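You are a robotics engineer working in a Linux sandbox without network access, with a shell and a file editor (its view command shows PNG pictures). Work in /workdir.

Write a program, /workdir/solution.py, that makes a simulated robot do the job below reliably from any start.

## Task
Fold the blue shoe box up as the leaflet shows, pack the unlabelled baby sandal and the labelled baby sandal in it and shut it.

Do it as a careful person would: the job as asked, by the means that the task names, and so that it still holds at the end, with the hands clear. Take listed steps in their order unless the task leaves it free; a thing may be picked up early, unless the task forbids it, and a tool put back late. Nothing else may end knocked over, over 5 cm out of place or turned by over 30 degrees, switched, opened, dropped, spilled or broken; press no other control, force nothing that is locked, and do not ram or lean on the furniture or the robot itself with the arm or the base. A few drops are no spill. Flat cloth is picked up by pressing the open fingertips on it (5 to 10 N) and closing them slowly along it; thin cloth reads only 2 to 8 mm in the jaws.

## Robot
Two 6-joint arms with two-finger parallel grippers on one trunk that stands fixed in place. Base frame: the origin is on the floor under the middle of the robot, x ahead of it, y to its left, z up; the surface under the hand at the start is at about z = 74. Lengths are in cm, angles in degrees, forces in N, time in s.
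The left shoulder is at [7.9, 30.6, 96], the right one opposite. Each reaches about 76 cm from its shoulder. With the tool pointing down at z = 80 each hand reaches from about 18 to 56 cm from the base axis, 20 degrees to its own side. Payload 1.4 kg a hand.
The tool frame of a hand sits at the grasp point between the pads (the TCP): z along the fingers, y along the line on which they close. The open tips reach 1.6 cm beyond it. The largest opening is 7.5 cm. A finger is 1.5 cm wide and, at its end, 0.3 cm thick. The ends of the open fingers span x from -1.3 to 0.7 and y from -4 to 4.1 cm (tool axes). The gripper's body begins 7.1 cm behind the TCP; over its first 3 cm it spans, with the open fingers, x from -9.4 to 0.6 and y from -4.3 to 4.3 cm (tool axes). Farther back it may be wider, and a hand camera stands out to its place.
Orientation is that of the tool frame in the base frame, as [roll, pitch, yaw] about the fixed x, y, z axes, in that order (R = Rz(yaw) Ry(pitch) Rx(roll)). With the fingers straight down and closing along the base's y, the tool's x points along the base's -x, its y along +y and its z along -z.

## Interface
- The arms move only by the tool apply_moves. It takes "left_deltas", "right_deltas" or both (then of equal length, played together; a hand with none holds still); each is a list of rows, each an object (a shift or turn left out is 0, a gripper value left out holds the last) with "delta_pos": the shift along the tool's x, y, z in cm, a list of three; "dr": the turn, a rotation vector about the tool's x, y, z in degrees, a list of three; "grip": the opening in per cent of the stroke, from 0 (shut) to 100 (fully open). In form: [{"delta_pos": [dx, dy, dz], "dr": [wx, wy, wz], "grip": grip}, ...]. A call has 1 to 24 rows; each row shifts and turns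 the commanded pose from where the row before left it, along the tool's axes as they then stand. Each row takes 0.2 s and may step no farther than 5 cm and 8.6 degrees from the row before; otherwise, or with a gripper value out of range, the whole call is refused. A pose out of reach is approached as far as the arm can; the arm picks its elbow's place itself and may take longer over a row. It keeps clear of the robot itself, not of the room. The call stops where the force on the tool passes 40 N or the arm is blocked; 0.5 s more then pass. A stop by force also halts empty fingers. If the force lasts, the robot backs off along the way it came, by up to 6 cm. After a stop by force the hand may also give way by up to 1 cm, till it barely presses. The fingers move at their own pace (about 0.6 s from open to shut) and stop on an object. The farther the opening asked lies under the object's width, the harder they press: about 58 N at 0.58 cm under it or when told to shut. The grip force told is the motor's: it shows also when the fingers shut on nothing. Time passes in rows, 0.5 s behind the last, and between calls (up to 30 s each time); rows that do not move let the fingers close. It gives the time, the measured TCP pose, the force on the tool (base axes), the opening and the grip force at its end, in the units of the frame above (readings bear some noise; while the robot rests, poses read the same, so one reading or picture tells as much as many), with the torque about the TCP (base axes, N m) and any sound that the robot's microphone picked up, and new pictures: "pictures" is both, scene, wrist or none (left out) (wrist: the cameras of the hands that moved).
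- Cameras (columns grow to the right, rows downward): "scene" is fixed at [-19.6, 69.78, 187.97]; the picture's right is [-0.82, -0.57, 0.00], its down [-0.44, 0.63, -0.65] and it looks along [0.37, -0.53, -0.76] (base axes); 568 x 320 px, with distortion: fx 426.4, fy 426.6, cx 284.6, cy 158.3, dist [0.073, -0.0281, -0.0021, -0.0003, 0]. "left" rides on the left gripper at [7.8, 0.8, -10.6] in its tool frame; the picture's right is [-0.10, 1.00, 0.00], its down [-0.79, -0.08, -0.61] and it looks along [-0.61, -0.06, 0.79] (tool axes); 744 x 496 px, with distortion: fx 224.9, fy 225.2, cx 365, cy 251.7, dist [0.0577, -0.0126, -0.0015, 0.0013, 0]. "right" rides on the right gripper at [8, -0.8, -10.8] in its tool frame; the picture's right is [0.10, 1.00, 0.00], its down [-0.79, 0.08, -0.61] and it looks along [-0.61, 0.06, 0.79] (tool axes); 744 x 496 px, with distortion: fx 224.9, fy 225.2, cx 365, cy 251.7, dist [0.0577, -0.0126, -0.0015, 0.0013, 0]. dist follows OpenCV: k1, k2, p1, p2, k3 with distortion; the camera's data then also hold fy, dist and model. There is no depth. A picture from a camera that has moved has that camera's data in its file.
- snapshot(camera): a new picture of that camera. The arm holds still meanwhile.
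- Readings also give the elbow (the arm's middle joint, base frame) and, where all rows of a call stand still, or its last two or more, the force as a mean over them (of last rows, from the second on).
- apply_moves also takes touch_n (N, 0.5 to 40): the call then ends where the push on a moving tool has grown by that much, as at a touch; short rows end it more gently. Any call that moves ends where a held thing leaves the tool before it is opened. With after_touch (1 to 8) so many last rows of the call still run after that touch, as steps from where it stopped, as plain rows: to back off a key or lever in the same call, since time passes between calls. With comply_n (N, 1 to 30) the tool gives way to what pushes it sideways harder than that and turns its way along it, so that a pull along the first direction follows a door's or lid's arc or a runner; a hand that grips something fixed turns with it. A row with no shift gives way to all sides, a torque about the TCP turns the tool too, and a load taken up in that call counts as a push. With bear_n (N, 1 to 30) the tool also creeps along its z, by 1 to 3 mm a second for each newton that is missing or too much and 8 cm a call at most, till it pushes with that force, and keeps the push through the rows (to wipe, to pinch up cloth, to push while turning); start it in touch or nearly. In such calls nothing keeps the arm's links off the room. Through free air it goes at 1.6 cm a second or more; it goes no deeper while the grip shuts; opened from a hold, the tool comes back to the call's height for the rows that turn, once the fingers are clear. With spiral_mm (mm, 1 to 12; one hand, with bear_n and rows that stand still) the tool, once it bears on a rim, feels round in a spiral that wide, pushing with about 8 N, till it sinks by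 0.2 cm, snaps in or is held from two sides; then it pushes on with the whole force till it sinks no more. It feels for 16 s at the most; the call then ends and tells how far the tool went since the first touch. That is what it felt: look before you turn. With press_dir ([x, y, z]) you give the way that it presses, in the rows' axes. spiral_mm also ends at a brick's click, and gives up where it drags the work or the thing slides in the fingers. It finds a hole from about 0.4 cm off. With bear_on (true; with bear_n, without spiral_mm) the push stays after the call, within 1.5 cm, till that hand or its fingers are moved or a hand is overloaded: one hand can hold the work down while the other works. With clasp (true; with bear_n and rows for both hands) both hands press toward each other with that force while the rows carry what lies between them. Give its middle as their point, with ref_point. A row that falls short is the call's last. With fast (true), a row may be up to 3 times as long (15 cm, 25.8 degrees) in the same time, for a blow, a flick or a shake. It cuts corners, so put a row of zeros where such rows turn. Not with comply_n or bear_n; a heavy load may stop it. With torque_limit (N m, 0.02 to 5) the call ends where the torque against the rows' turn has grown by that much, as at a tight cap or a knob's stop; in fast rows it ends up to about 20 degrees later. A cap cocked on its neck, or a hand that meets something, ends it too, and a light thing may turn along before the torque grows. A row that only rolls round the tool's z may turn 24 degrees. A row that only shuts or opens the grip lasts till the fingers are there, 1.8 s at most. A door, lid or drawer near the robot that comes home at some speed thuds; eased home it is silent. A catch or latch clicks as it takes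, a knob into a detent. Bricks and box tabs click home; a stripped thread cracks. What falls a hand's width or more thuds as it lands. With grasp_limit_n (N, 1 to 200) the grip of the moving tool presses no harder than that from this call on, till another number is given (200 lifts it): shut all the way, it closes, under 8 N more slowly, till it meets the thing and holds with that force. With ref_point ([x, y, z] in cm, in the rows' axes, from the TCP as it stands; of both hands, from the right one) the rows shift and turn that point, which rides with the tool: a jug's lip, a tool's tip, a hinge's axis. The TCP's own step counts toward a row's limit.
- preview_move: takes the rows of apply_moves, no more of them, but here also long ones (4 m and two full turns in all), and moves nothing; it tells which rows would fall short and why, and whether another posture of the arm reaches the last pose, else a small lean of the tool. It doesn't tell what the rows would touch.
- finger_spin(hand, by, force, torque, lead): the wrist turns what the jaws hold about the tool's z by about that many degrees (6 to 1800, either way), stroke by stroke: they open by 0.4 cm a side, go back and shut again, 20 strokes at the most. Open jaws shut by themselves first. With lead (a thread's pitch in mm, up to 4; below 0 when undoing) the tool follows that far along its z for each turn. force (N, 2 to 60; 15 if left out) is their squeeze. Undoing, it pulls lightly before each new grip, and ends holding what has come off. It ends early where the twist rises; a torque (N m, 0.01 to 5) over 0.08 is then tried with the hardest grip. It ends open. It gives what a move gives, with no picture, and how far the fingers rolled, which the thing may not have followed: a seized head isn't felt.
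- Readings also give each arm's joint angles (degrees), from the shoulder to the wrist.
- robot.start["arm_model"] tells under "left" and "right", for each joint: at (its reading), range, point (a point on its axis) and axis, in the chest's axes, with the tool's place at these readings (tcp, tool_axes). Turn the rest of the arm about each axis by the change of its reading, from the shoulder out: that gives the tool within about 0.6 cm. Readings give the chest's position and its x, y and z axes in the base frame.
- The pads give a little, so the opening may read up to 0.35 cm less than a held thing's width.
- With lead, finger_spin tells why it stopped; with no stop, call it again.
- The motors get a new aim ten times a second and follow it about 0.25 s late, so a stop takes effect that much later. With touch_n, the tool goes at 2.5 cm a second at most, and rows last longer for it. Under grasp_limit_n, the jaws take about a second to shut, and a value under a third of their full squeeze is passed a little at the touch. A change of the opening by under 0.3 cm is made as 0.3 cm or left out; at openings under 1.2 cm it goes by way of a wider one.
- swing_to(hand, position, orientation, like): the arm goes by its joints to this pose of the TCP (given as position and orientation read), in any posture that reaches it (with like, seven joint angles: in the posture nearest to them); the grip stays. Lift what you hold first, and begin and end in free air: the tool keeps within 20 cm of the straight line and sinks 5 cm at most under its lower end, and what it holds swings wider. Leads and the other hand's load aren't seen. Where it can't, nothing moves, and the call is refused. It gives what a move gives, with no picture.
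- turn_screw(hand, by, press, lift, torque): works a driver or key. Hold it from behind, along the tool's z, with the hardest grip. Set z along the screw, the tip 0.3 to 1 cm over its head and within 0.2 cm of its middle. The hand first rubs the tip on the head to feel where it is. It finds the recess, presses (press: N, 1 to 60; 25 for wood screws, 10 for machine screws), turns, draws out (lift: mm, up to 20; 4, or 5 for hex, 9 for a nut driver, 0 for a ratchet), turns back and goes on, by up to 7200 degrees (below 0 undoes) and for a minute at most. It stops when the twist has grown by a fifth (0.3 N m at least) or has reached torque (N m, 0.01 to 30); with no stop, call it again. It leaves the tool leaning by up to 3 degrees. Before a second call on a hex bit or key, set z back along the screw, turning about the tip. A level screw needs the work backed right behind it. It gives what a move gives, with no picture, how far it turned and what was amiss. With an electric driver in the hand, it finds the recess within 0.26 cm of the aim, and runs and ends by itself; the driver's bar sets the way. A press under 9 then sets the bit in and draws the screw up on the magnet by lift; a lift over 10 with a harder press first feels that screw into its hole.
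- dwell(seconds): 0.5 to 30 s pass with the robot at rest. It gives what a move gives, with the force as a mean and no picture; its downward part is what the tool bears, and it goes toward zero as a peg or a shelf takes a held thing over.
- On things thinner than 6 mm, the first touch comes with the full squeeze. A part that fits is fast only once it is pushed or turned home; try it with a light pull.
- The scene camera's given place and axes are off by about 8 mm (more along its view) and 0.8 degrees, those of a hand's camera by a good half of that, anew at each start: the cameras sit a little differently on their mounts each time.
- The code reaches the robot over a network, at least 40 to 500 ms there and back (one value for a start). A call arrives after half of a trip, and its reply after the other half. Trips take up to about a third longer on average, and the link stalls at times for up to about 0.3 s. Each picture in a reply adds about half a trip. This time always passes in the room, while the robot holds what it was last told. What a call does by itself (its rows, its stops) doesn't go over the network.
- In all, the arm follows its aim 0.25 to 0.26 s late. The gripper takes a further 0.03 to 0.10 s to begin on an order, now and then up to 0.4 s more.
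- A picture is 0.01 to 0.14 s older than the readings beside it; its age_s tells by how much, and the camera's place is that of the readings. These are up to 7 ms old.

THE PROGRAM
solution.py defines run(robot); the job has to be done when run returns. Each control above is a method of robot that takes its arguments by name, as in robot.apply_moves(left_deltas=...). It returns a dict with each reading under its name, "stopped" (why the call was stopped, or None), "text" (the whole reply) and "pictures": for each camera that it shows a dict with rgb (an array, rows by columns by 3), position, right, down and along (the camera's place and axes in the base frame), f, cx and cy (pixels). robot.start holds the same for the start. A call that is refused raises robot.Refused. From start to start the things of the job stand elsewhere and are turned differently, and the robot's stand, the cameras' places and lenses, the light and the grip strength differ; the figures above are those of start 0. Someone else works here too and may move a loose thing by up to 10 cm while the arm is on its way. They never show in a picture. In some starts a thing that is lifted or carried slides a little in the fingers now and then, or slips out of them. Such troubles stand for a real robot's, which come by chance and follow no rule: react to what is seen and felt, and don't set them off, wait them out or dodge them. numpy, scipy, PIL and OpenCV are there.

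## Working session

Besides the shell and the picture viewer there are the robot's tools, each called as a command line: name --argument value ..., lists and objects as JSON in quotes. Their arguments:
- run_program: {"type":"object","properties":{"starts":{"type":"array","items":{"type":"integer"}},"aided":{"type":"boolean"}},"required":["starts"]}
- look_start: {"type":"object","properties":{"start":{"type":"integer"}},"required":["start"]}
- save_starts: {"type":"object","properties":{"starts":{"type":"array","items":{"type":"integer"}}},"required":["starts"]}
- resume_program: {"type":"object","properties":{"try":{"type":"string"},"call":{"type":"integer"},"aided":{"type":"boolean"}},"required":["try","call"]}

Start 0 reads:
time: 0.0
left_position: [29.95, 39.97, 94.83]
left_orientation: [179.0, -0.2, -179.8]
left_contact_force: [0.9, 0.3, 0.1]
left_ft_torque: [-0.01, 0.02, 0.01]
left_width: 7.5
left_grip_force: 0.0
left_joint angles: [-18.9, 6.6, 0.0, 104.9, 68.5, 91.0, -18.7]
left_elbow: [10.79, 31.6, 122.21]
right_position: [36.6, -30.67, 95.09]
right_orientation: [179.8, 0.2, -179.6]
right_contact_force: [0.4, -0.2, 0.3]
right_ft_torque: [-0.02, 0.0, -0.02]
right_width: 7.5
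right_grip_force: 0.1
right_joint angles: [-1.2, 17.1, 0.0, 91.3, 71.4, 89.8, -1.6]
right_elbow: [15.81, -30.2, 121.19]
chest position: [0.01, 0.01, 96.0]
chest axes: [[1.0, -0.0002, 0.0], [0.0002, 1.0, 0.0], [0.0, 0.0, 1.0]]
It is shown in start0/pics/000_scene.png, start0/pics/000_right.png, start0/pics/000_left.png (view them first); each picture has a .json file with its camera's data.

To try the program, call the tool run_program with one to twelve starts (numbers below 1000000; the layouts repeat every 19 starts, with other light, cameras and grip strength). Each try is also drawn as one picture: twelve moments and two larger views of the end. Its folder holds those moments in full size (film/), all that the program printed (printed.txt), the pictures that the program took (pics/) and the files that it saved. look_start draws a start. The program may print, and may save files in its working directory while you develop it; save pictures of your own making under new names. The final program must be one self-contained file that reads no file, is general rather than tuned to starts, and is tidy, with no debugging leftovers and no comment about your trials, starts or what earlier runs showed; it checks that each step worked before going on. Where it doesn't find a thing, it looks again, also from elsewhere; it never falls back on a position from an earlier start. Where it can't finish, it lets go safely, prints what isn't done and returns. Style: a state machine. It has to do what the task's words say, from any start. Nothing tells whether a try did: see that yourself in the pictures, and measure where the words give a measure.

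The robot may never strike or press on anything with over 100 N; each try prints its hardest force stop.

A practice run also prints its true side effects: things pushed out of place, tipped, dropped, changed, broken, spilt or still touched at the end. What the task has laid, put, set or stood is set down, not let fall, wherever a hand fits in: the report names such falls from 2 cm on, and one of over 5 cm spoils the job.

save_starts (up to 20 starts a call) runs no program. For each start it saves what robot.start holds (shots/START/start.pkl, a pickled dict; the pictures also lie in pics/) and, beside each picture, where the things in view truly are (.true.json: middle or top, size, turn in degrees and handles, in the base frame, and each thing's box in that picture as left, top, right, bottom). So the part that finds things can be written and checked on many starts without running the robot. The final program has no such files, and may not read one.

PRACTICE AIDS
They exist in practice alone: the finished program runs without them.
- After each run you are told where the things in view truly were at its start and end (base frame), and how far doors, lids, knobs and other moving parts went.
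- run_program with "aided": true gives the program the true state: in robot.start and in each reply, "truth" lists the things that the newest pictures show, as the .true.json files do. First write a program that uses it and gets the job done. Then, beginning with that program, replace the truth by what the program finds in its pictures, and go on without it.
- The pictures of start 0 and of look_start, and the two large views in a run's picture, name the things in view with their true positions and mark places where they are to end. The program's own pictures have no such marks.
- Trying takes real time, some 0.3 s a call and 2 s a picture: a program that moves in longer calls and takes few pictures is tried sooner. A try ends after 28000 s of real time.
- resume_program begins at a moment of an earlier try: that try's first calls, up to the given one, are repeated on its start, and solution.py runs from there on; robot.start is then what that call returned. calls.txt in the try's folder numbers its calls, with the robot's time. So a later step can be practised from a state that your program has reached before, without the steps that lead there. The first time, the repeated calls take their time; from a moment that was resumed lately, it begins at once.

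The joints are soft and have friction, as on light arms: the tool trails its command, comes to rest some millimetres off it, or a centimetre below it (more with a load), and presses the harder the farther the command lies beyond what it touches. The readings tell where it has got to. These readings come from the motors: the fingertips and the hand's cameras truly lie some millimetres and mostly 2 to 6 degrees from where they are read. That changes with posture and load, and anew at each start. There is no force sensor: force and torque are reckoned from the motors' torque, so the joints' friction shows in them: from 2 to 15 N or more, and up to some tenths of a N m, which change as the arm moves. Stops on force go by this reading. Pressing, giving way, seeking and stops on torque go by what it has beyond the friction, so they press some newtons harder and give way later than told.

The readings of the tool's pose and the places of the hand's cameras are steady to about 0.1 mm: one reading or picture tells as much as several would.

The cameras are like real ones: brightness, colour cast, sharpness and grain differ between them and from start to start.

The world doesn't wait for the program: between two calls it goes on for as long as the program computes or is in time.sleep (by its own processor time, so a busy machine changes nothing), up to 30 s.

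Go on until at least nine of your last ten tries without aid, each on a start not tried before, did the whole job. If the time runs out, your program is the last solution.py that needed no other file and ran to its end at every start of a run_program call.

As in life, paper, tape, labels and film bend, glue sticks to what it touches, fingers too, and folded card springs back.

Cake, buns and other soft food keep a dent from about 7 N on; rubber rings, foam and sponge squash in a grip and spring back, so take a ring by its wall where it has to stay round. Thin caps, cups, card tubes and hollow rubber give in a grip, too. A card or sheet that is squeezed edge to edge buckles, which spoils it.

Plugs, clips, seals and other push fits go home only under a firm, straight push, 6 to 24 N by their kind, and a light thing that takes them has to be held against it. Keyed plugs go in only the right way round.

```bash
cd /workdir; ls -laR . | head -50; cat start0/pics/*.json; nproc; free -g; python3 -V; pip list 2>/dev/null
```

```text
.:
total 16
drwxr-xr-x  4 agent agent 4096 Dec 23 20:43 .
drwxr-xr-x 22 root  root  4096 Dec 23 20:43 ..
drwxr-xr-x  2 agent agent 4096 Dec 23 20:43 pics
drwxr-xr-x  3 agent agent 4096 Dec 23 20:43 start0

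./pics:
total 8
drwxr-xr-x 2 agent agent 4096 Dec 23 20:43 .
drwxr-xr-x 4 agent agent 4096 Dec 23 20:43 ..

./start0:
total 12
drwxr-xr-x 3 agent agent 4096 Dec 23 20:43 .
drwxr-xr-x 4 agent agent 4096 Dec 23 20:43 ..
drwxr-xr-x 2 agent agent 4096 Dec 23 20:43 pics

./start0/pics:
total 1188
drwxr-xr-x 2 agent agent   4096 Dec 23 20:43 .
drwxr-xr-x 3 agent agent   4096 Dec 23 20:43 ..
-rw-r--r-- 1 agent agent    274 Jan  1  1970 000_left.json
-rw-r--r-- 1 agent agent 449769 Jan  1  1970 000_left.png
-rw-r--r-- 1 agent agent    273 Jan  1  1970 000_right.json
-rw-r--r-- 1 agent agent 419826 Jan  1  1970 000_right.png
-rw-r--r-- 1 agent agent    276 Jan  1  1970 000_scene.json
-rw-r--r-- 1 agent agent 321655 Jan  1  1970 000_scene.png
{"position": [22.11, 40.52, 105.49], "right": [0.0942, 0.9954, 0.015], "down": [0.7896, -0.0839, 0.6078], "along": [0.6063, -0.0454, -0.794], "f": 224.9, "cx": 365.0, "cy": 251.7, "fy": 225.2, "dist": [0.0577, -0.0126, -0.0015, 0.0013, 0], "model": "radial", "age_s": 0.042}{"position": [28.53, -31.6, 105.95], "right": [-0.104, 0.9946, 0.0025], "down": [0.7845, 0.0805, 0.615], "along": [0.6114, 0.0659, -0.7885], "f": 224.9, "cx": 365.0, "cy": 251.7, "fy": 225.2, "dist": [0.0577, -0.0126, -0.0015, 0.0013, 0], "model": "radial", "age_s": 0.037}{"position": [-19.6, 69.78, 187.97], "right": [-0.8205, -0.5716, 0.0], "down": [-0.4355, 0.6251, -0.6478], "along": [0.3703, -0.5315, -0.7618], "f": 426.4, "cx": 284.6, "cy": 158.3, "fy": 426.6, "dist": [0.073, -0.0281, -0.0021, -0.0003, 0], "model": "radial", "age_s": 0.068}2
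               total        used        free      shared  buff/cache   available
Mem:               3           0           3           0           0           3
Swap:              0           0           0
Python 3.13.15
```

View /workdir/start0/pics/000_scene.png

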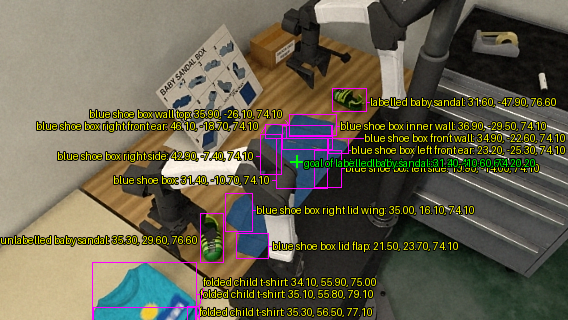

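View /workdir/start0/pics/000_right.png

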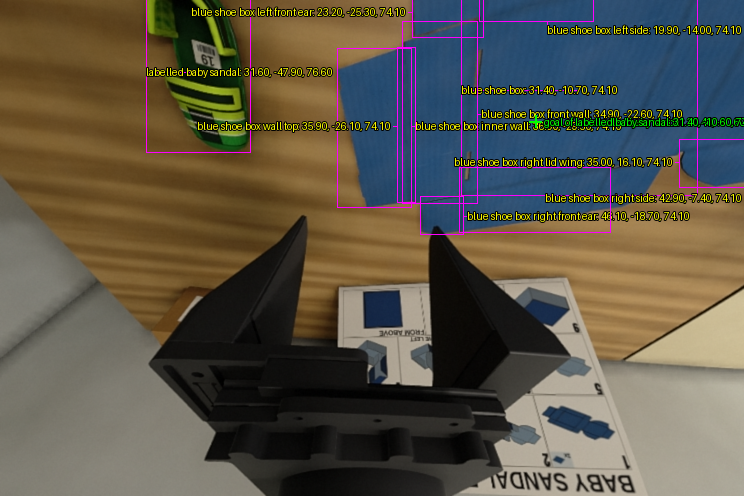

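View /workdir/start0/pics/000_left.png

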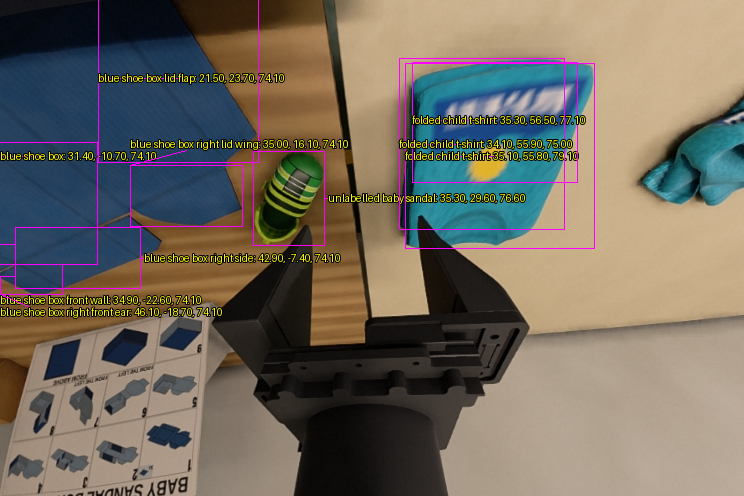

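save_starts --starts '[0,1,2,3,4,5,6,7,8,9,10,11,12,13,14,15,16,17,18]'

```text
shots/0: start.pkl, pics/000_scene.true.json, pics/000_right.true.json, pics/000_left.true.json
shots/1: start.pkl, pics/000_scene.true.json, pics/000_right.true.json, pics/000_left.true.json
shots/2: start.pkl, pics/000_scene.true.json, pics/000_right.true.json, pics/000_left.true.json
shots/3: start.pkl, pics/000_scene.true.json, pics/000_right.true.json, pics/000_left.true.json
shots/4: start.pkl, pics/000_scene.true.json, pics/000_right.true.json, pics/000_left.true.json
shots/5: start.pkl, pics/000_scene.true.json, pics/000_right.true.json, pics/000_left.true.json
shots/6: start.pkl, pics/000_scene.true.json, pics/000_right.true.json, pics/000_left.true.json
shots/7: start.pkl, pics/000_scene.true.json, pics/000_right.true.json, pics/000_left.true.json
shots/8: start.pkl, pics/000_scene.true.json, pics/000_right.true.json, pics/000_left.true.json
shots/9: start.pkl, pics/000_scene.true.json, pics/000_right.true.json, pics/000_left.true.json
shots/10: start.pkl, pics/000_scene.true.json, pics/000_right.true.json, pics/000_left.true.json
shots/11: start.pkl, pics/000_scene.true.json, pics/000_right.true.json, pics/000_left.true.json
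shots/12: start.pkl, pics/000_scene.true.json, pics/000_right.true.json, pics/000_left.true.json
shots/13: start.pkl, pics/000_scene.true.json, pics/000_right.true.json, pics/000_left.true.json
shots/14: start.pkl, pics/000_scene.true.json, pics/000_right.true.json, pics/000_left.true.json
shots/15: start.pkl, pics/000_scene.true.json, pics/000_right.true.json, pics/000_left.true.json
shots/16: start.pkl, pics/000_scene.true.json, pics/000_right.true.json, pics/000_left.true.json
shots/17: start.pkl, pics/000_scene.true.json, pics/000_right.true.json, pics/000_left.true.json
shots/18: start.pkl, pics/000_scene.true.json, pics/000_right.true.json, pics/000_left.true.json
```

```bash
cd /workdir; ls -R shots | head -40; python3 -c "
import numpy, scipy, cv2, PIL; print(numpy.__version__, scipy.__version__, cv2.__version__, PIL.__version__)
try:
    import matplotlib; print('mpl')
except Exception as e: print(e)
try:
    import mujoco; print('mj')
except Exception as e: print(e)
"
```

```text
shots:
0
1
10
11
12
13
14
15
16
17
18
2
3
4
5
6
7
8
9

shots/0:
pics
start.pkl

shots/0/pics:
000_left.json
000_left.png
000_left.true.json
000_right.json
000_right.png
000_right.true.json
000_scene.json
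000_scene.png
000_scene.true.json

shots/1:
pics
start.pkl

2.3.5 1.16.1 4.12.0 12.3.0
No module named 'matplotlib'
mj
```

```bash
cd /workdir; python3 -c "
import pickle, json
d=pickle.load(open('shots/0/start.pkl','rb'))
for k,v in d.items():
    if k=='pictures':
        for c,p in v.items(): print(c,{a:(b if a!='rgb' else b.shape) for a,b in p.items()})
    else: print(k,':',v)
"; cat shots/0/pics/000_scene.true.json
```

```text
stopped : None
text : time: 0.0
left_position: [29.95, 39.97, 94.83]
left_orientation: [179.0, -0.2, -179.8]
left_contact_force: [0.9, 0.3, 0.1]
left_ft_torque: [-0.01, 0.02, 0.01]
left_width: 7.5
left_grip_force: 0.0
left_joint angles: [-18.9, 6.6, 0.0, 104.9, 68.5, 91.0, -18.7]
left_elbow: [10.79, 31.6, 122.21]
right_position: [36.6, -30.67, 95.09]
right_orientation: [179.8, 0.2, -179.6]
right_contact_force: [0.4, -0.2, 0.3]
right_ft_torque: [-0.02, 0.0, -0.02]
right_width: 7.5
right_grip_force: 0.1
right_joint angles: [-1.2, 17.1, 0.0, 91.3, 71.4, 89.8, -1.6]
right_elbow: [15.81, -30.2, 121.19]
chest position: [0.01, 0.01, 96.0]
chest axes: [[1.0, -0.0002, 0.0], [0.0002, 1.0, 0.0], [0.0, 0.0, 1.0]]
time : 0.0
left_position : [29.95, 39.97, 94.83]
left_orientation : [179.0, -0.2, -179.8]
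left_contact_force : [0.9, 0.3, 0.1]
left_ft_torque : [-0.01, 0.02, 0.01]
left_width : 7.5
left_grip_force : 0.0
left_joint angles : [-18.9, 6.6, 0.0, 104.9, 68.5, 91.0, -18.7]
left_elbow : [10.79, 31.6, 122.21]
right_position : [36.6, -30.67, 95.09]
right_orientation : [179.8, 0.2, -179.6]
right_contact_force : [0.4, -0.2, 0.3]
right_ft_torque : [-0.02, 0.0, -0.02]
right_width : 7.5
right_grip_force : 0.1
right_joint angles : [-1.2, 17.1, 0.0, 91.3, 71.4, 89.8, -1.6]
right_elbow : [15.81, -30.2, 121.19]
chest position : [0.01, 0.01, 96.0]
chest axes : [[1.0, -0.0002, 0.0], [0.0002, 1.0, 0.0], [0.0, 0.0, 1.0]]
scene {'position': array([-19.6 ,  69.78, 187.97]), 'right': array([-0.8205, -0.5716,  0.    ]), 'down': array([-0.4355,  0.6251, -0.6478]), 'along': array([ 0.3703, -0.5315, -0.7618]), 'f': 426.4, 'cx': 284.6, 'cy': 158.3, 'fy': 426.6, 'dist': array([ 0.073 , -0.0281, -0.0021, -0.0003,  0.    ]), 'model': 'radial', 'age_s': 0.068, 'rgb': (320, 568, 3)}
right {'position': array([ 28.53, -31.6 , 105.95]), 'right': array([-0.104 ,  0.9946,  0.0025]), 'down': array([0.7845, 0.0805, 0.615 ]), 'along': array([ 0.6114,  0.0659, -0.7885]), 'f': 224.9, 'cx': 365.0, 'cy': 251.7, 'fy': 225.2, 'dist': array([ 0.0577, -0.0126, -0.0015,  0.0013,  0.    ]), 'model': 'radial', 'age_s': 0.037, 'rgb': (496, 744, 3)}
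left {'position': array([ 22.11,  40.52, 105.49]), 'right': array([0.0942, 0.9954, 0.015 ]), 'down': array([ 0.7896, -0.0839,  0.6078]), 'along': array([ 0.6063, -0.0454, -0.794 ]), 'f': 224.9, 'cx': 365.0, 'cy': 251.7, 'fy': 225.2, 'dist': array([ 0.0577, -0.0126, -0.0015,  0.0013,  0.    ]), 'model': 'radial', 'age_s': 0.042, 'rgb': (496, 744, 3)}
arm_model : {'left': {'at': [-18.86, 6.59, 0.0, 104.86, 68.48, 90.99, -18.65], 'range': [[-148.0, 173.0], [-88.0, 118.0], [0.0, 0.0], [2.0, 175.0], [-88.0, 88.0], [2.0, 178.0], [-118.0, 118.0]], 'point': [[6.0, 30.0, -4.09], [7.89, 30.64, 0.0], [7.89, 30.64, 0.0], [10.76, 31.62, 26.23], [34.42, 39.7, 22.85], [38.16, 40.98, 15.46], [34.41, 39.77, 11.92]], 'axis': [[0.0, 0.0, -1.0], [-0.3232, 0.9463, 0.0], [0.0, 0.0, 0.0], [-0.3232, 0.9463, 0.0], [-0.3232, 0.9463, 0.0], [0.9463, 0.3232, 0.0013], [0.0044, -0.0168, 0.9999]], 'slides': [False, False, False, False, False, False, False], 'tcp': [29.95, 39.97, -1.16], 'tool_axes': [[-1.0, -0.0036, 0.0043], [-0.0035, 0.9999, 0.0168], [-0.0044, 0.0168, -0.9999]]}, 'right': {'at': [-1.17, 17.14, 0.0, 91.33, 71.35, 89.75, -1.55], 'range': [[-148.0, 173.0], [-88.0, 118.0], [0.0, 0.0], [2.0, 175.0], [-88.0, 88.0], [2.0, 178.0], [-118.0, 118.0]], 'point': [[6.0, -30.0, -4.09], [8.0, -30.04, 0.0], [8.0, -30.04, 0.0], [15.78, -30.2, 25.23], [40.91, -30.71, 23.15], [44.88, -30.79, 15.77], [40.95, -30.7, 12.22]], 'axis': [[0.0, 0.0, 1.0], [0.0204, 0.9998, 0.0], [0.0, 0.0, 0.0], [0.0204, 0.9998, 0.0], [0.0204, 0.9998, 0.0], [-0.9998, 0.0204, -0.003], [0.0031, 0.0042, -1.0]], 'slides': [False, False, False, False, False, False, False], 'tcp': [36.59, -30.67, -0.89], 'tool_axes': [[-1.0, -0.0068, -0.0031], [-0.0068, 1.0, 0.0042], [0.0031, 0.0042, -1.0]]}}
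{"time_s": 0.0, "things": [{"name": "blue shoe box", "centre": [31.4, -10.7, 74.1], "size": [17.2, 18.1, 0.2], "yaw": 16.0, "tilt": 0, "foot_top_z": [74.0, 74.2], "box": [276, 138, 327, 188]}, {"name": "unlabelled baby sandal", "centre": [35.3, 29.6, 76.6], "size": [6.6, 14.5, 5.2], "yaw": 50.0, "tilt": 0, "foot_top_z": [74.0, 79.2], "box": [200, 213, 223, 262]}, {"name": "blue shoe box inside", "top": [31.4, -10.6, 74.2], "size": [14.6, 14.6], "yaw": 16.0}, {"name": "labelled baby sandal", "centre": [31.6, -47.9, 76.6], "size": [6.6, 14.5, 5.2], "yaw": -98.0, "tilt": 0, "foot_top_z": [74.0, 79.2], "box": [332, 88, 366, 111]}, {"name": "blue shoe box inner wall", "centre": [36.9, -29.5, 74.1], "handles": [[37.5, -31.9, 74.1]], "moves": "turns", "axis": [-0.96, -0.28, 0.0], "pivot": [35.9, -26.4, 74.1], "now": -0.0, "shut_open": [90.0, 0.0], "box": [289, 114, 336, 135]}, {"name": "blue shoe box wall top", "centre": [35.9, -26.1, 74.1], "moves": "turns", "axis": [-0.96, -0.28, 0.0], "pivot": [35.8, -25.8, 74.1], "now": -0.0, "shut_open": [90.0, 0.0], "box": [289, 125, 331, 136]}, {"name": "folded child t-shirt", "centre": [35.1, 55.8, 79.1], "size": [18.9, 22.9, 2.1], "yaw": -90.0, "tilt": 0, "foot_top_z": [77.9, 80.4], "box": [92, 262, 196, 323]}, {"name": "blue shoe box front wall", "centre": [34.9, -22.6, 74.1], "moves": "turns", "axis": [-0.96, -0.28, 0.0], "pivot": [33.9, -19.4, 74.1], "now": -0.0, "shut_open": [90.0, 0.0], "box": [282, 125, 332, 149]}, {"name": "folded child t-shirt", "centre": [35.3, 56.5, 77.1], "size": [18.9, 22.9, 2.1], "yaw": -89.0, "tilt": 0, "foot_top_z": [75.8, 78.3], "box": [93, 307, 195, 323]}, {"name": "folded child t-shirt", "centre": [34.1, 55.9, 75.0], "size": [18.9, 22.9, 2.1], "yaw": -91.0, "tilt": 0, "foot_top_z": [74.0, 76.1], "box":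 [187, 306, 199, 321]}, {"name": "blue shoe box left front ear", "centre": [23.2, -25.3, 74.1], "handles": [[25.1, -27.1, 74.1]], "moves": "turns", "axis": [-0.96, -0.28, 0.0], "pivot": [22.3, -22.5, 74.1], "now": -0.0, "shut_open": [90.0, 0.0], "box": [328, 138, 348, 153]}, {"name": "blue shoe box right front ear", "centre": [46.1, -18.7, 74.1], "handles": [[46.4, -21.0, 74.1]], "moves": "turns", "axis": [-0.96, -0.28, 0.0], "pivot": [45.4, -15.8, 74.1], "now": -0.0, "shut_open": [90.0, 0.0], "box": [265, 124, 286, 138]}, {"name": "blue shoe box lid flap", "centre": [21.5, 23.7, 74.1], "handles": [[20.9, 25.9, 74.1]], "moves": "turns", "axis": [0.96, 0.28, 0.0], "pivot": [22.3, 21.0, 74.1], "now": 0.0, "shut_open": [90.0, 0.0], "box": [236, 233, 268, 258]}, {"name": "blue shoe box left side", "centre": [19.9, -14.0, 74.1], "moves": "turns", "axis": [-0.28, 0.96, 0.0], "pivot": [23.1, -13.1, 74.1], "now": -0.0, "shut_open": [90.0, 0.0], "box": [314, 150, 341, 187]}, {"name": "blue shoe box right side", "centre": [42.9, -7.4, 74.1], "moves": "turns", "axis": [0.28, -0.96, 0.0], "pivot": [39.7, -8.3, 74.1], "now": -0.0, "shut_open": [90.0, 0.0], "box": [260, 134, 281, 174]}, {"name": "blue shoe box right lid wing", "centre": [35.0, 16.1, 74.1], "handles": [[36.9, 18.4, 74.1]], "moves": "turns", "axis": [0.28, -0.96, 0.0], "pivot": [32.6, 15.0, 74.1], "now": 0.0, "shut_open": [90.0, 0.0], "box": [225, 193, 252, 231]}]}
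```

```bash
cd /workdir; mkdir -p v; python3 -c "
import cv2, numpy as np
ims=[cv2.imread(f'shots/{i}/pics/000_scene.png') for i in range(19)]
ims.append(np.zeros_like(ims[0]))
cv2.imwrite('v/sc_a.png',np.vstack([np.hstack(ims[r*3:r*3+3]) for r in range(3)]))
cv2.imwrite('v/sc_b.png',np.vstack([np.hstack(ims[9+r*3:9+r*3+3]) for r in range(3)]))
cv2.imwrite('v/s0.png',cv2.resize(ims[0],None,fx=3,fy=3,interpolation=cv2.INTER_CUBIC))
"
```

```text
(no output)
```

View /workdir/v/s0.png

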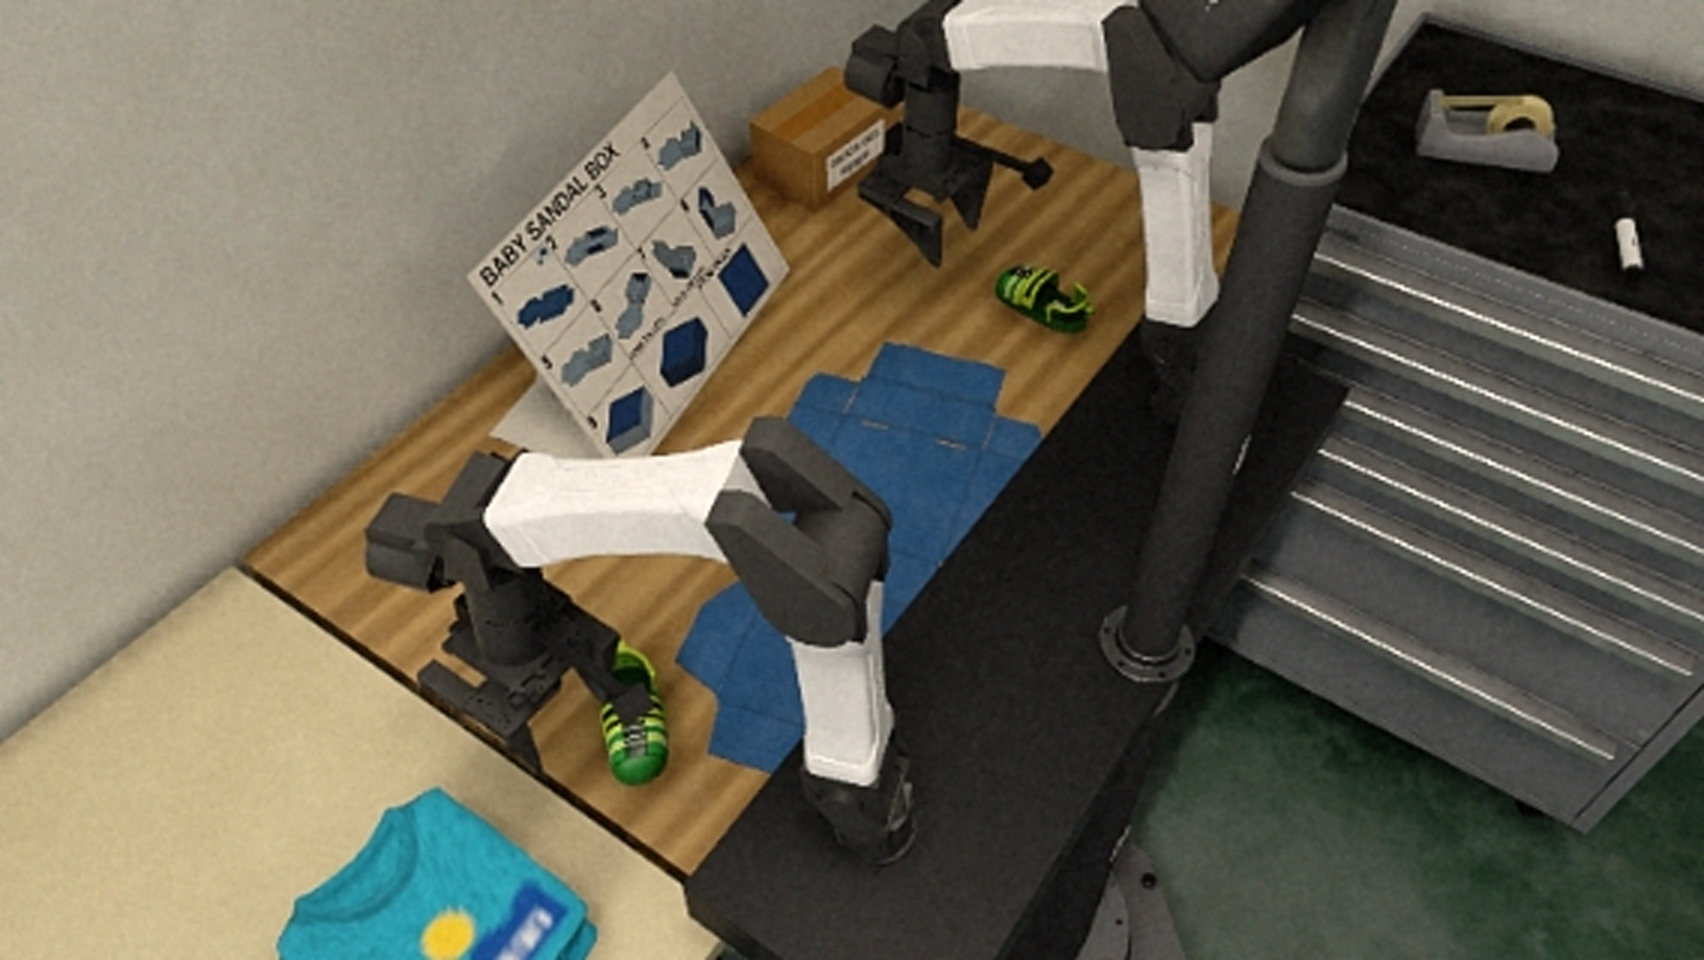

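View /workdir/v/sc_a.png

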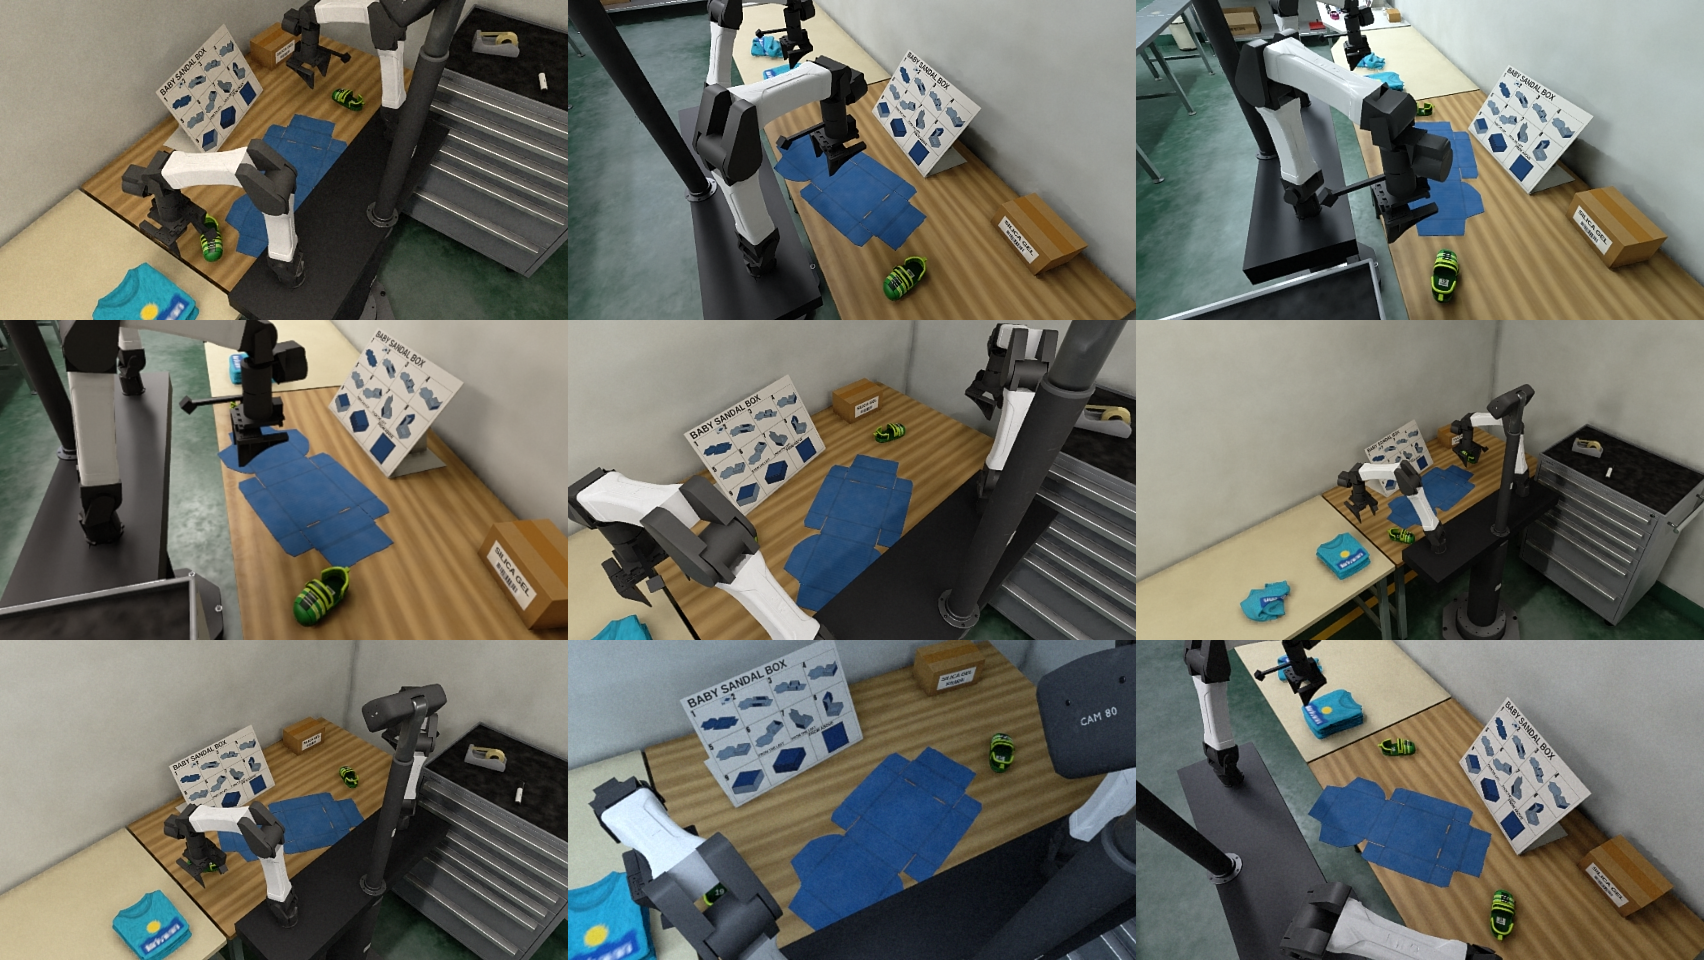

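View /workdir/v/sc_b.png

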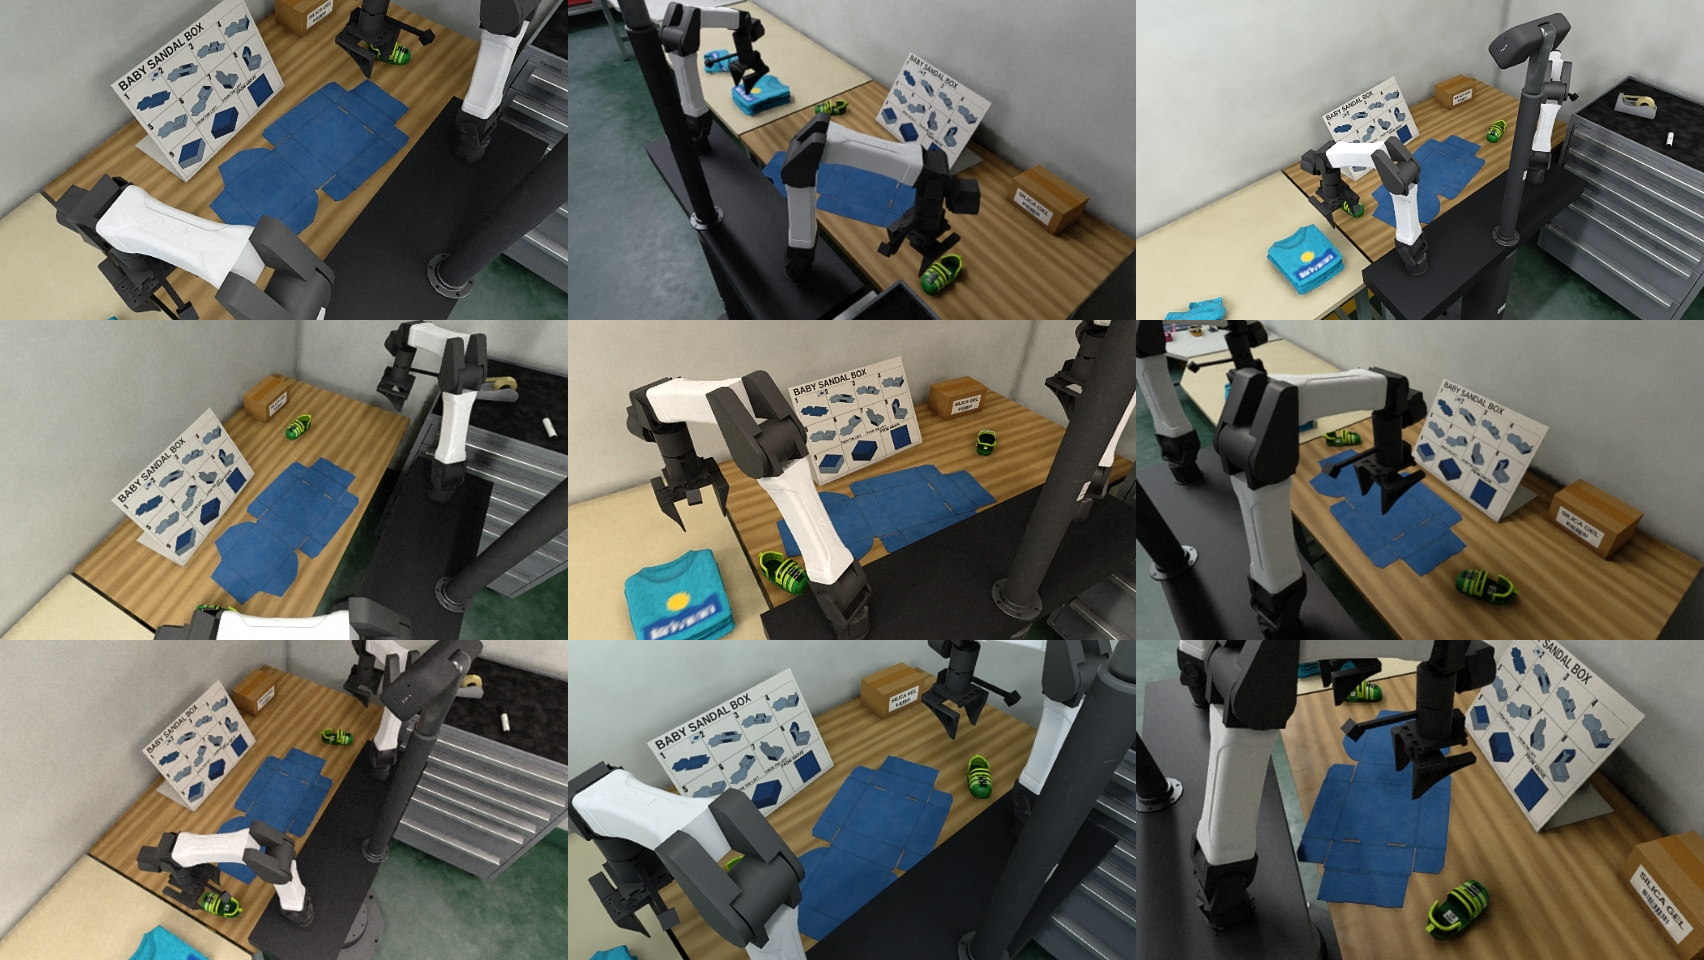

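```bash
cd /workdir; cat > tr.py <<'E'
import json,glob,pickle,numpy as np
def truth(i):
    T={}
    for f in glob.glob(f'/workdir/shots/{i}/pics/*.true.json'):
        for t in json.load(open(f))['things']:
            T.setdefault(t['name'],t)
    return T
if __name__=='__main__':
  for i in range(19):
    T=truth(i); d=pickle.load(open(f'shots/{i}/start.pkl','rb'))
    b=T.get('blue shoe box'); 
    print(i,'box',b['centre'],b['size'],b['yaw'],'|',[(T[n]['centre'],T[n]['yaw'],T[n]['size']) if n in T else None for n in ('unlabelled baby sandal','labelled baby sandal')], d['left_position'],d['right_position'],d['chest position'])
  names=set()
  for i in range(19): names|=set(truth(i))
  print(names)
  for i in (1,4,8):
    T=truth(i); b=T['blue shoe box']; c=np.array(b['centre']); a=np.radians(b['yaw']); R=np.array([[np.cos(a),-np.sin(a),0],[np.sin(a),np.cos(a),0],[0,0,1]])
    print(i)
    for n,t in T.items():
        if 'pivot' in t: print(n,'c',((np.array(t['centre'])-c)@R).round(2),'p',((np.array(t['pivot'])-c)@R).round(2),'ax',(np.array(t['axis'])@R).round(2),'h',((np.array(t['handles'])-c)@R).round(2) if 'handles' in t else '',t['shut_open'])
        elif 'sandal' not in n and 'shirt' not in n: print(t)
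E
python3 tr.py
```

```text
0 box [31.4, -10.7, 74.1] [17.2, 18.1, 0.2] 16.0 | [([35.3, 29.6, 76.6], 50.0, [6.6, 14.5, 5.2]), ([31.6, -47.9, 76.6], -98.0, [6.6, 14.5, 5.2])] [29.95, 39.97, 94.83] [36.6, -30.67, 95.09] [0.01, 0.01, 96.0]
1 box [40.9, -13.0, 74.1] [17.2, 18.1, 0.2] 20.0 | [([49.5, 29.9, 76.6], 14.0, [6.6, 14.5, 5.2]), ([39.4, -45.1, 76.6], 100.0, [6.6, 14.5, 5.2])] [37.2, 45.65, 95.03] [28.23, -17.95, 100.12] [-0.0, 0.01, 96.03]
2 box [51.6, -4.5, 74.1] [17.2, 18.1, 0.2] 162.0 | [([55.6, 26.7, 76.6], 70.0, [6.6, 14.5, 5.2]), ([35.8, -53.9, 76.6], -31.0, [6.6, 14.5, 5.2])] [28.9, 42.81, 95.03] [23.06, -50.05, 97.78] [-0.01, -0.01, 95.99]
3 box [51.7, -16.1, 74.1] [17.2, 18.1, 0.2] 18.0 | [([40.7, 33.8, 76.6], -51.0, [6.6, 14.5, 5.2]), ([46.1, -45.6, 76.6], 119.0, [6.6, 14.5, 5.2])] [29.4, 41.37, 98.4] [33.67, -20.57, 95.13] [0.0, 0.01, 96.01]
4 box [39.3, -14.2, 74.1] [17.2, 18.1, 0.2] 29.0 | [([49.2, 23.1, 76.6], 45.0, [6.6, 14.5, 5.2]), ([56.4, -47.2, 76.6], 165.0, [6.6, 14.5, 5.2])] [37.76, 43.99, 94.45] [25.18, -59.92, 95.19] [-0.02, 0.01, 95.99]
5 box [47.9, -10.7, 74.1] [17.2, 18.1, 0.2] 9.0 | [([31.6, 31.7, 76.6], 125.0, [6.6, 14.5, 5.2]), ([57.0, -44.5, 76.6], -97.0, [6.6, 14.5, 5.2])] [36.4, 47.14, 95.18] [34.06, -19.99, 95.14] [0.01, -0.01, 95.99]
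6 box [38.1, -13.6, 74.1] [17.2, 18.1, 0.2] -28.0 | [([48.8, 32.5, 76.6], -41.0, [6.6, 14.5, 5.2]), ([43.8, -46.7, 76.6], -117.0, [6.6, 14.5, 5.2])] [29.22, 41.14, 95.0] [21.58, -50.72, 101.34] [-0.0, -0.01, 95.98]
7 box [38.4, -13.8, 74.1] [17.2, 18.1, 0.2] 26.0 | [([38.9, 36.6, 76.6], -106.0, [6.6, 14.5, 5.2]), ([43.3, -47.5, 76.6], -130.0, [6.6, 14.5, 5.2])] [29.64, 40.82, 94.95] [21.9, -51.57, 99.89] [0.0, -0.0, 95.99]
8 box [48.8, -15.1, 74.1] [17.2, 18.1, 0.2] 36.0 | [([62.0, 20.9, 76.6], -118.0, [6.6, 14.5, 5.2]), ([53.5, -50.7, 76.6], -49.0, [6.6, 14.5, 5.2])] [37.79, 44.34, 94.91] [25.62, -59.07, 95.21] [-0.0, 0.01, 96.0]
9 box [36.5, -21.4, 74.1] [17.2, 18.1, 0.2] -8.0 | [([51.8, 28.2, 76.6], -34.0, [6.6, 14.5, 5.2]), ([42.1, -57.1, 76.6], 109.0, [6.6, 14.5, 5.2])] [30.94, 36.55, 97.15] [33.77, -31.7, 95.12] [-0.01, 0.01, 96.01]
10 box [46.6, -10.0, 74.1] [17.2, 18.1, 0.2] 32.0 | [([62.8, 34.7, 76.6], 61.0, [6.6, 14.5, 5.2]), ([39.8, -48.7, 76.6], 89.0, [6.6, 14.5, 5.2])] [28.83, 42.66, 95.05] [22.89, -49.88, 97.62] [0.02, 0.0, 96.0]
11 box [44.5, -17.8, 74.1] [17.2, 18.1, 0.2] 14.0 | [([51.3, 25.2, 76.6], 98.0, [6.6, 14.5, 5.2]), ([43.7, -53.9, 76.6], 16.0, [6.6, 14.5, 5.2])] [30.34, 38.94, 94.89] [19.79, -52.54, 97.81] [-0.01, -0.0, 96.0]
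12 box [44.3, -12.2, 74.1] [17.2, 18.1, 0.2] -9.0 | [([46.5, 33.6, 76.6], -70.0, [6.6, 14.5, 5.2]), ([64.2, -45.3, 76.6], -14.0, [6.6, 14.5, 5.2])] [28.81, 42.38, 94.87] [27.92, -57.36, 95.28] [-0.01, -0.02, 96.0]
13 box [36.5, -8.3, 74.1] [17.2, 18.1, 0.2] -9.0 | [([31.1, 33.9, 76.6], 117.0, [6.6, 14.5, 5.2]), ([47.8, -47.5, 76.6], -140.0, [6.6, 14.5, 5.2])] [36.5, 46.83, 95.14] [22.59, -50.05, 98.71] [0.02, -0.0, 95.99]
14 box [47.0, -9.7, 74.1] [17.2, 18.1, 0.2] -3.0 | [([56.0, 34.8, 76.6], -123.0, [6.6, 14.5, 5.2]), ([46.8, -45.1, 76.6], 26.0, [6.6, 14.5, 5.2])] [28.52, 43.29, 97.39] [32.11, -23.02, 97.75] [0.0, -0.01, 96.0]
15 box [36.0, -11.9, 74.1] [17.2, 18.1, 0.2] 2.0 | [([31.0, 37.4, 76.6], -78.0, [6.6, 14.5, 5.2]), ([30.4, -47.1, 76.6], 114.0, [6.6, 14.5, 5.2])] [29.59, 40.81, 94.81] [21.09, -51.01, 98.35] [0.02, -0.01, 96.0]
16 box [37.5, -17.9, 74.1] [17.2, 18.1, 0.2] 24.0 | [([44.5, 24.1, 76.6], 19.0, [6.6, 14.5, 5.2]), ([29.3, -46.9, 76.6], 45.0, [6.6, 14.5, 5.2])] [30.66, 38.01, 97.57] [31.23, -35.9, 97.52] [-0.0, -0.0, 96.01]
17 box [35.6, -9.0, 74.1] [17.2, 18.1, 0.2] -28.0 | [([43.7, 37.4, 76.6], -112.0, [6.6, 14.5, 5.2]), ([40.8, -38.0, 76.6], -70.0, [6.6, 14.5, 5.2])] [32.04, 9.4, 95.17] [37.56, -21.07, 95.1] [0.01, -0.01, 96.0]
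18 box [54.3, -14.0, 74.1] [17.2, 18.1, 0.2] 24.0 | [([50.0, 33.0, 76.6], -122.0, [6.6, 14.5, 5.2]), ([42.4, -40.0, 76.6], -80.0, [6.6, 14.5, 5.2])] [28.88, 42.45, 99.53] [28.13, -57.33, 95.26] [0.02, -0.01, 95.99]
{'blue shoe box left side', 'labelled baby sandal', 'blue shoe box inner wall', 'blue shoe box right front ear', 'blue shoe box', 'blue shoe box left back ear', 'blue shoe box lid', 'blue shoe box left front ear', 'blue shoe box front wall', 'blue shoe box back wall', 'blue shoe box left lid wing', 'blue shoe box wall top', 'blue shoe box lid flap', 'second drawer cabinet drawer', 'top drawer cabinet drawer', 'blue shoe box right side', 'blue shoe box right back ear', 'folded child t-shirt', 'tape dispenser', 'blue shoe box right lid wing', 'unlabelled baby sandal', 'blue shoe box inside', 'marker pen'}
1
{'name': 'blue shoe box', 'centre': [40.9, -13.0, 74.1], 'size': [17.2, 18.1, 0.2], 'yaw': 20.0, 'tilt': 0, 'foot_top_z': [74.0, 74.2], 'box': [254, 165, 326, 223]}
{'name': 'blue shoe box inside', 'top': [40.9, -12.9, 74.2], 'size': [14.6, 14.6], 'yaw': 20.0}
blue shoe box left side c [-11.96  -0.12   0.  ] p [-8.54 -0.08  0.  ] ax [-0.01  1.    0.  ] h  [90.0, 0.0]
blue shoe box left front ear c [-11.87 -11.85   0.  ] p [-11.95  -8.85   0.  ] ax [-1.   -0.01  0.  ] h [[-10.54 -14.04   0.  ]] [90.0, 0.0]
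blue shoe box left back ear c [-11.96  11.59   0.  ] p [-12.07   8.65   0.  ] ax [1.   0.01 0.  ] h [[-10.69  13.9    0.  ]] [90.0, 0.0]
blue shoe box front wall c [  0.04 -12.47   0.  ] p [ 0.1  -9.08  0.  ] ax [-1.   -0.01  0.  ] h  [90.0, 0.0]
blue shoe box back wall c [-0.07 12.37  0.  ] p [-0.01  9.05  0.  ] ax [1.   0.01 0.  ] h  [90.0, 0.0]
blue shoe box wall top c [  0.1 -16.1   0. ] p [  0.11 -15.79   0.  ] ax [-1.   -0.01  0.  ] h  [90.0, 0.0]
blue shoe box lid flap c [-0.16 35.81  0.  ] p [-0.14 32.94  0.  ] ax [1.   0.01 0.  ] h [[-0.23 37.97  0.  ]] [90.0, 0.0]
blue shoe box inner wall c [  0.1  -19.62   0.  ] p [  0.12 -16.33   0.  ] ax [-1.   -0.01  0.  ] h [[  0.16 -22.09   0.  ]] [90.0, 0.0]
blue shoe box left lid wing c [-10.94  24.63   0.  ] p [-8.29 24.3   0.  ] ax [-0.01  1.    0.  ] h [[-13.42  26.28   0.  ]] [90.0, 0.0]
4
{'name': 'blue shoe box', 'centre': [39.3, -14.2, 74.1], 'size': [17.2, 18.1, 0.2], 'yaw': 29.0, 'tilt': 0, 'foot_top_z': [74.0, 74.2], 'box': [260, 158, 324, 209]}
{'name': 'blue shoe box inside', 'top': [39.3, -14.0, 74.2], 'size': [14.6, 14.6], 'yaw': 29.0}
{'name': 'tape dispenser', 'centre': [-2.0, -73.0, 99.6], 'size': [15.0, 5.8, 7.2], 'yaw': -160.0, 'tilt': 0, 'foot_top_z': [96.0, 103.2], 'box': [505, 84, 564, 118]}
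blue shoe box right lid wing c [10.77 24.79  0.  ] p [ 8.15 24.41  0.  ] ax [ 0.01 -1.    0.  ] h [[13.3  26.47  0.  ]] [90.0, 0.0]
blue shoe box lid flap c [-0.13 35.86  0.  ] p [-0.12 32.99  0.  ] ax [1.   0.01 0.  ] h [[-0.08 38.01  0.  ]] [90.0, 0.0]
blue shoe box left front ear c [-11.87 -11.72   0.  ] p [-11.97  -8.8    0.  ] ax [-1.   -0.01  0.  ] h [[-10.53 -14.05   0.  ]] [90.0, 0.0]
blue shoe box lid c [1.000e-02 2.435e+01 0.000e+00] p [-1.000e-02  1.567e+01  0.000e+00] ax [1.   0.01 0.  ] h  [90.0, 0.0]
blue shoe box inner wall c [  0.11 -19.61   0.  ] p [  0.11 -16.3    0.  ] ax [-1.   -0.01  0.  ] h [[  0.14 -22.03   0.  ]] [90.0, 0.0]
8
{'name': 'blue shoe box', 'centre': [48.8, -15.1, 74.1], 'size': [17.2, 18.1, 0.2], 'yaw': 36.0, 'tilt': 0, 'foot_top_z': [74.0, 74.2], 'box': [248, 165, 317, 225]}
{'name': 'blue shoe box inside', 'top': [48.7, -14.9, 74.2], 'size': [14.6, 14.6], 'yaw': 36.0}
blue shoe box lid flap c [ 0.12 35.89  0.  ] p [ 0.14 33.03  0.  ] ax [1. 0. 0.] h [[ 0.12 38.11  0.  ]] [90.0, 0.0]
blue shoe box right lid wing c [10.96 24.79  0.  ] p [ 8.31 24.37  0.  ] ax [ 0. -1.  0.] h [[13.42 26.47  0.  ]] [90.0, 0.0]
blue shoe box left front ear c [-11.9  -11.62   0.  ] p [-12.01  -8.7    0.  ] ax [-1. -0.  0.] h [[-10.61 -13.92   0.  ]] [90.0, 0.0]
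{'name': 'top drawer cabinet drawer', 'centre': [-10.0, -75.1, 87.2], 'handles': [[-10.0, -58.8, 91.2]], 'moves': 'slides', 'axis': [0.0, 1.0, 0.0], 'now': 0.0, 'shut_open': [0.0, 37.5]}
{'name': 'second drawer cabinet drawer', 'centre': [-10.0, -75.1, 77.9], 'handles': [[-10.0, -58.8, 81.9]], 'moves': 'slides', 'axis': [0.0, 1.0, 0.0], 'now': 0.0, 'shut_open': [0.0, 37.5]}
blue shoe box left side c [-11.96   0.04   0.  ] p [-8.6   0.07  0.  ] ax [-0.  1.  0.] h  [90.0, 0.0]
```

```bash
cd /workdir; python3 -c "
import cv2, numpy as np
ims=[cv2.rotate(cv2.imread(f'shots/{i}/pics/000_right.png'),cv2.ROTATE_180) for i in (1,2,3,5)]
cv2.imwrite('v/a.png',np.vstack([np.hstack(ims[r*2:r*2+2]) for r in range(2)]))
im=cv2.imread('shots/7/pics/000_scene.png')[0:180,100:310]
cv2.imwrite('v/b.png',cv2.resize(im,None,fx=6,fy=6,interpolation=cv2.INTER_CUBIC))
"
```

```text
(no output)
```

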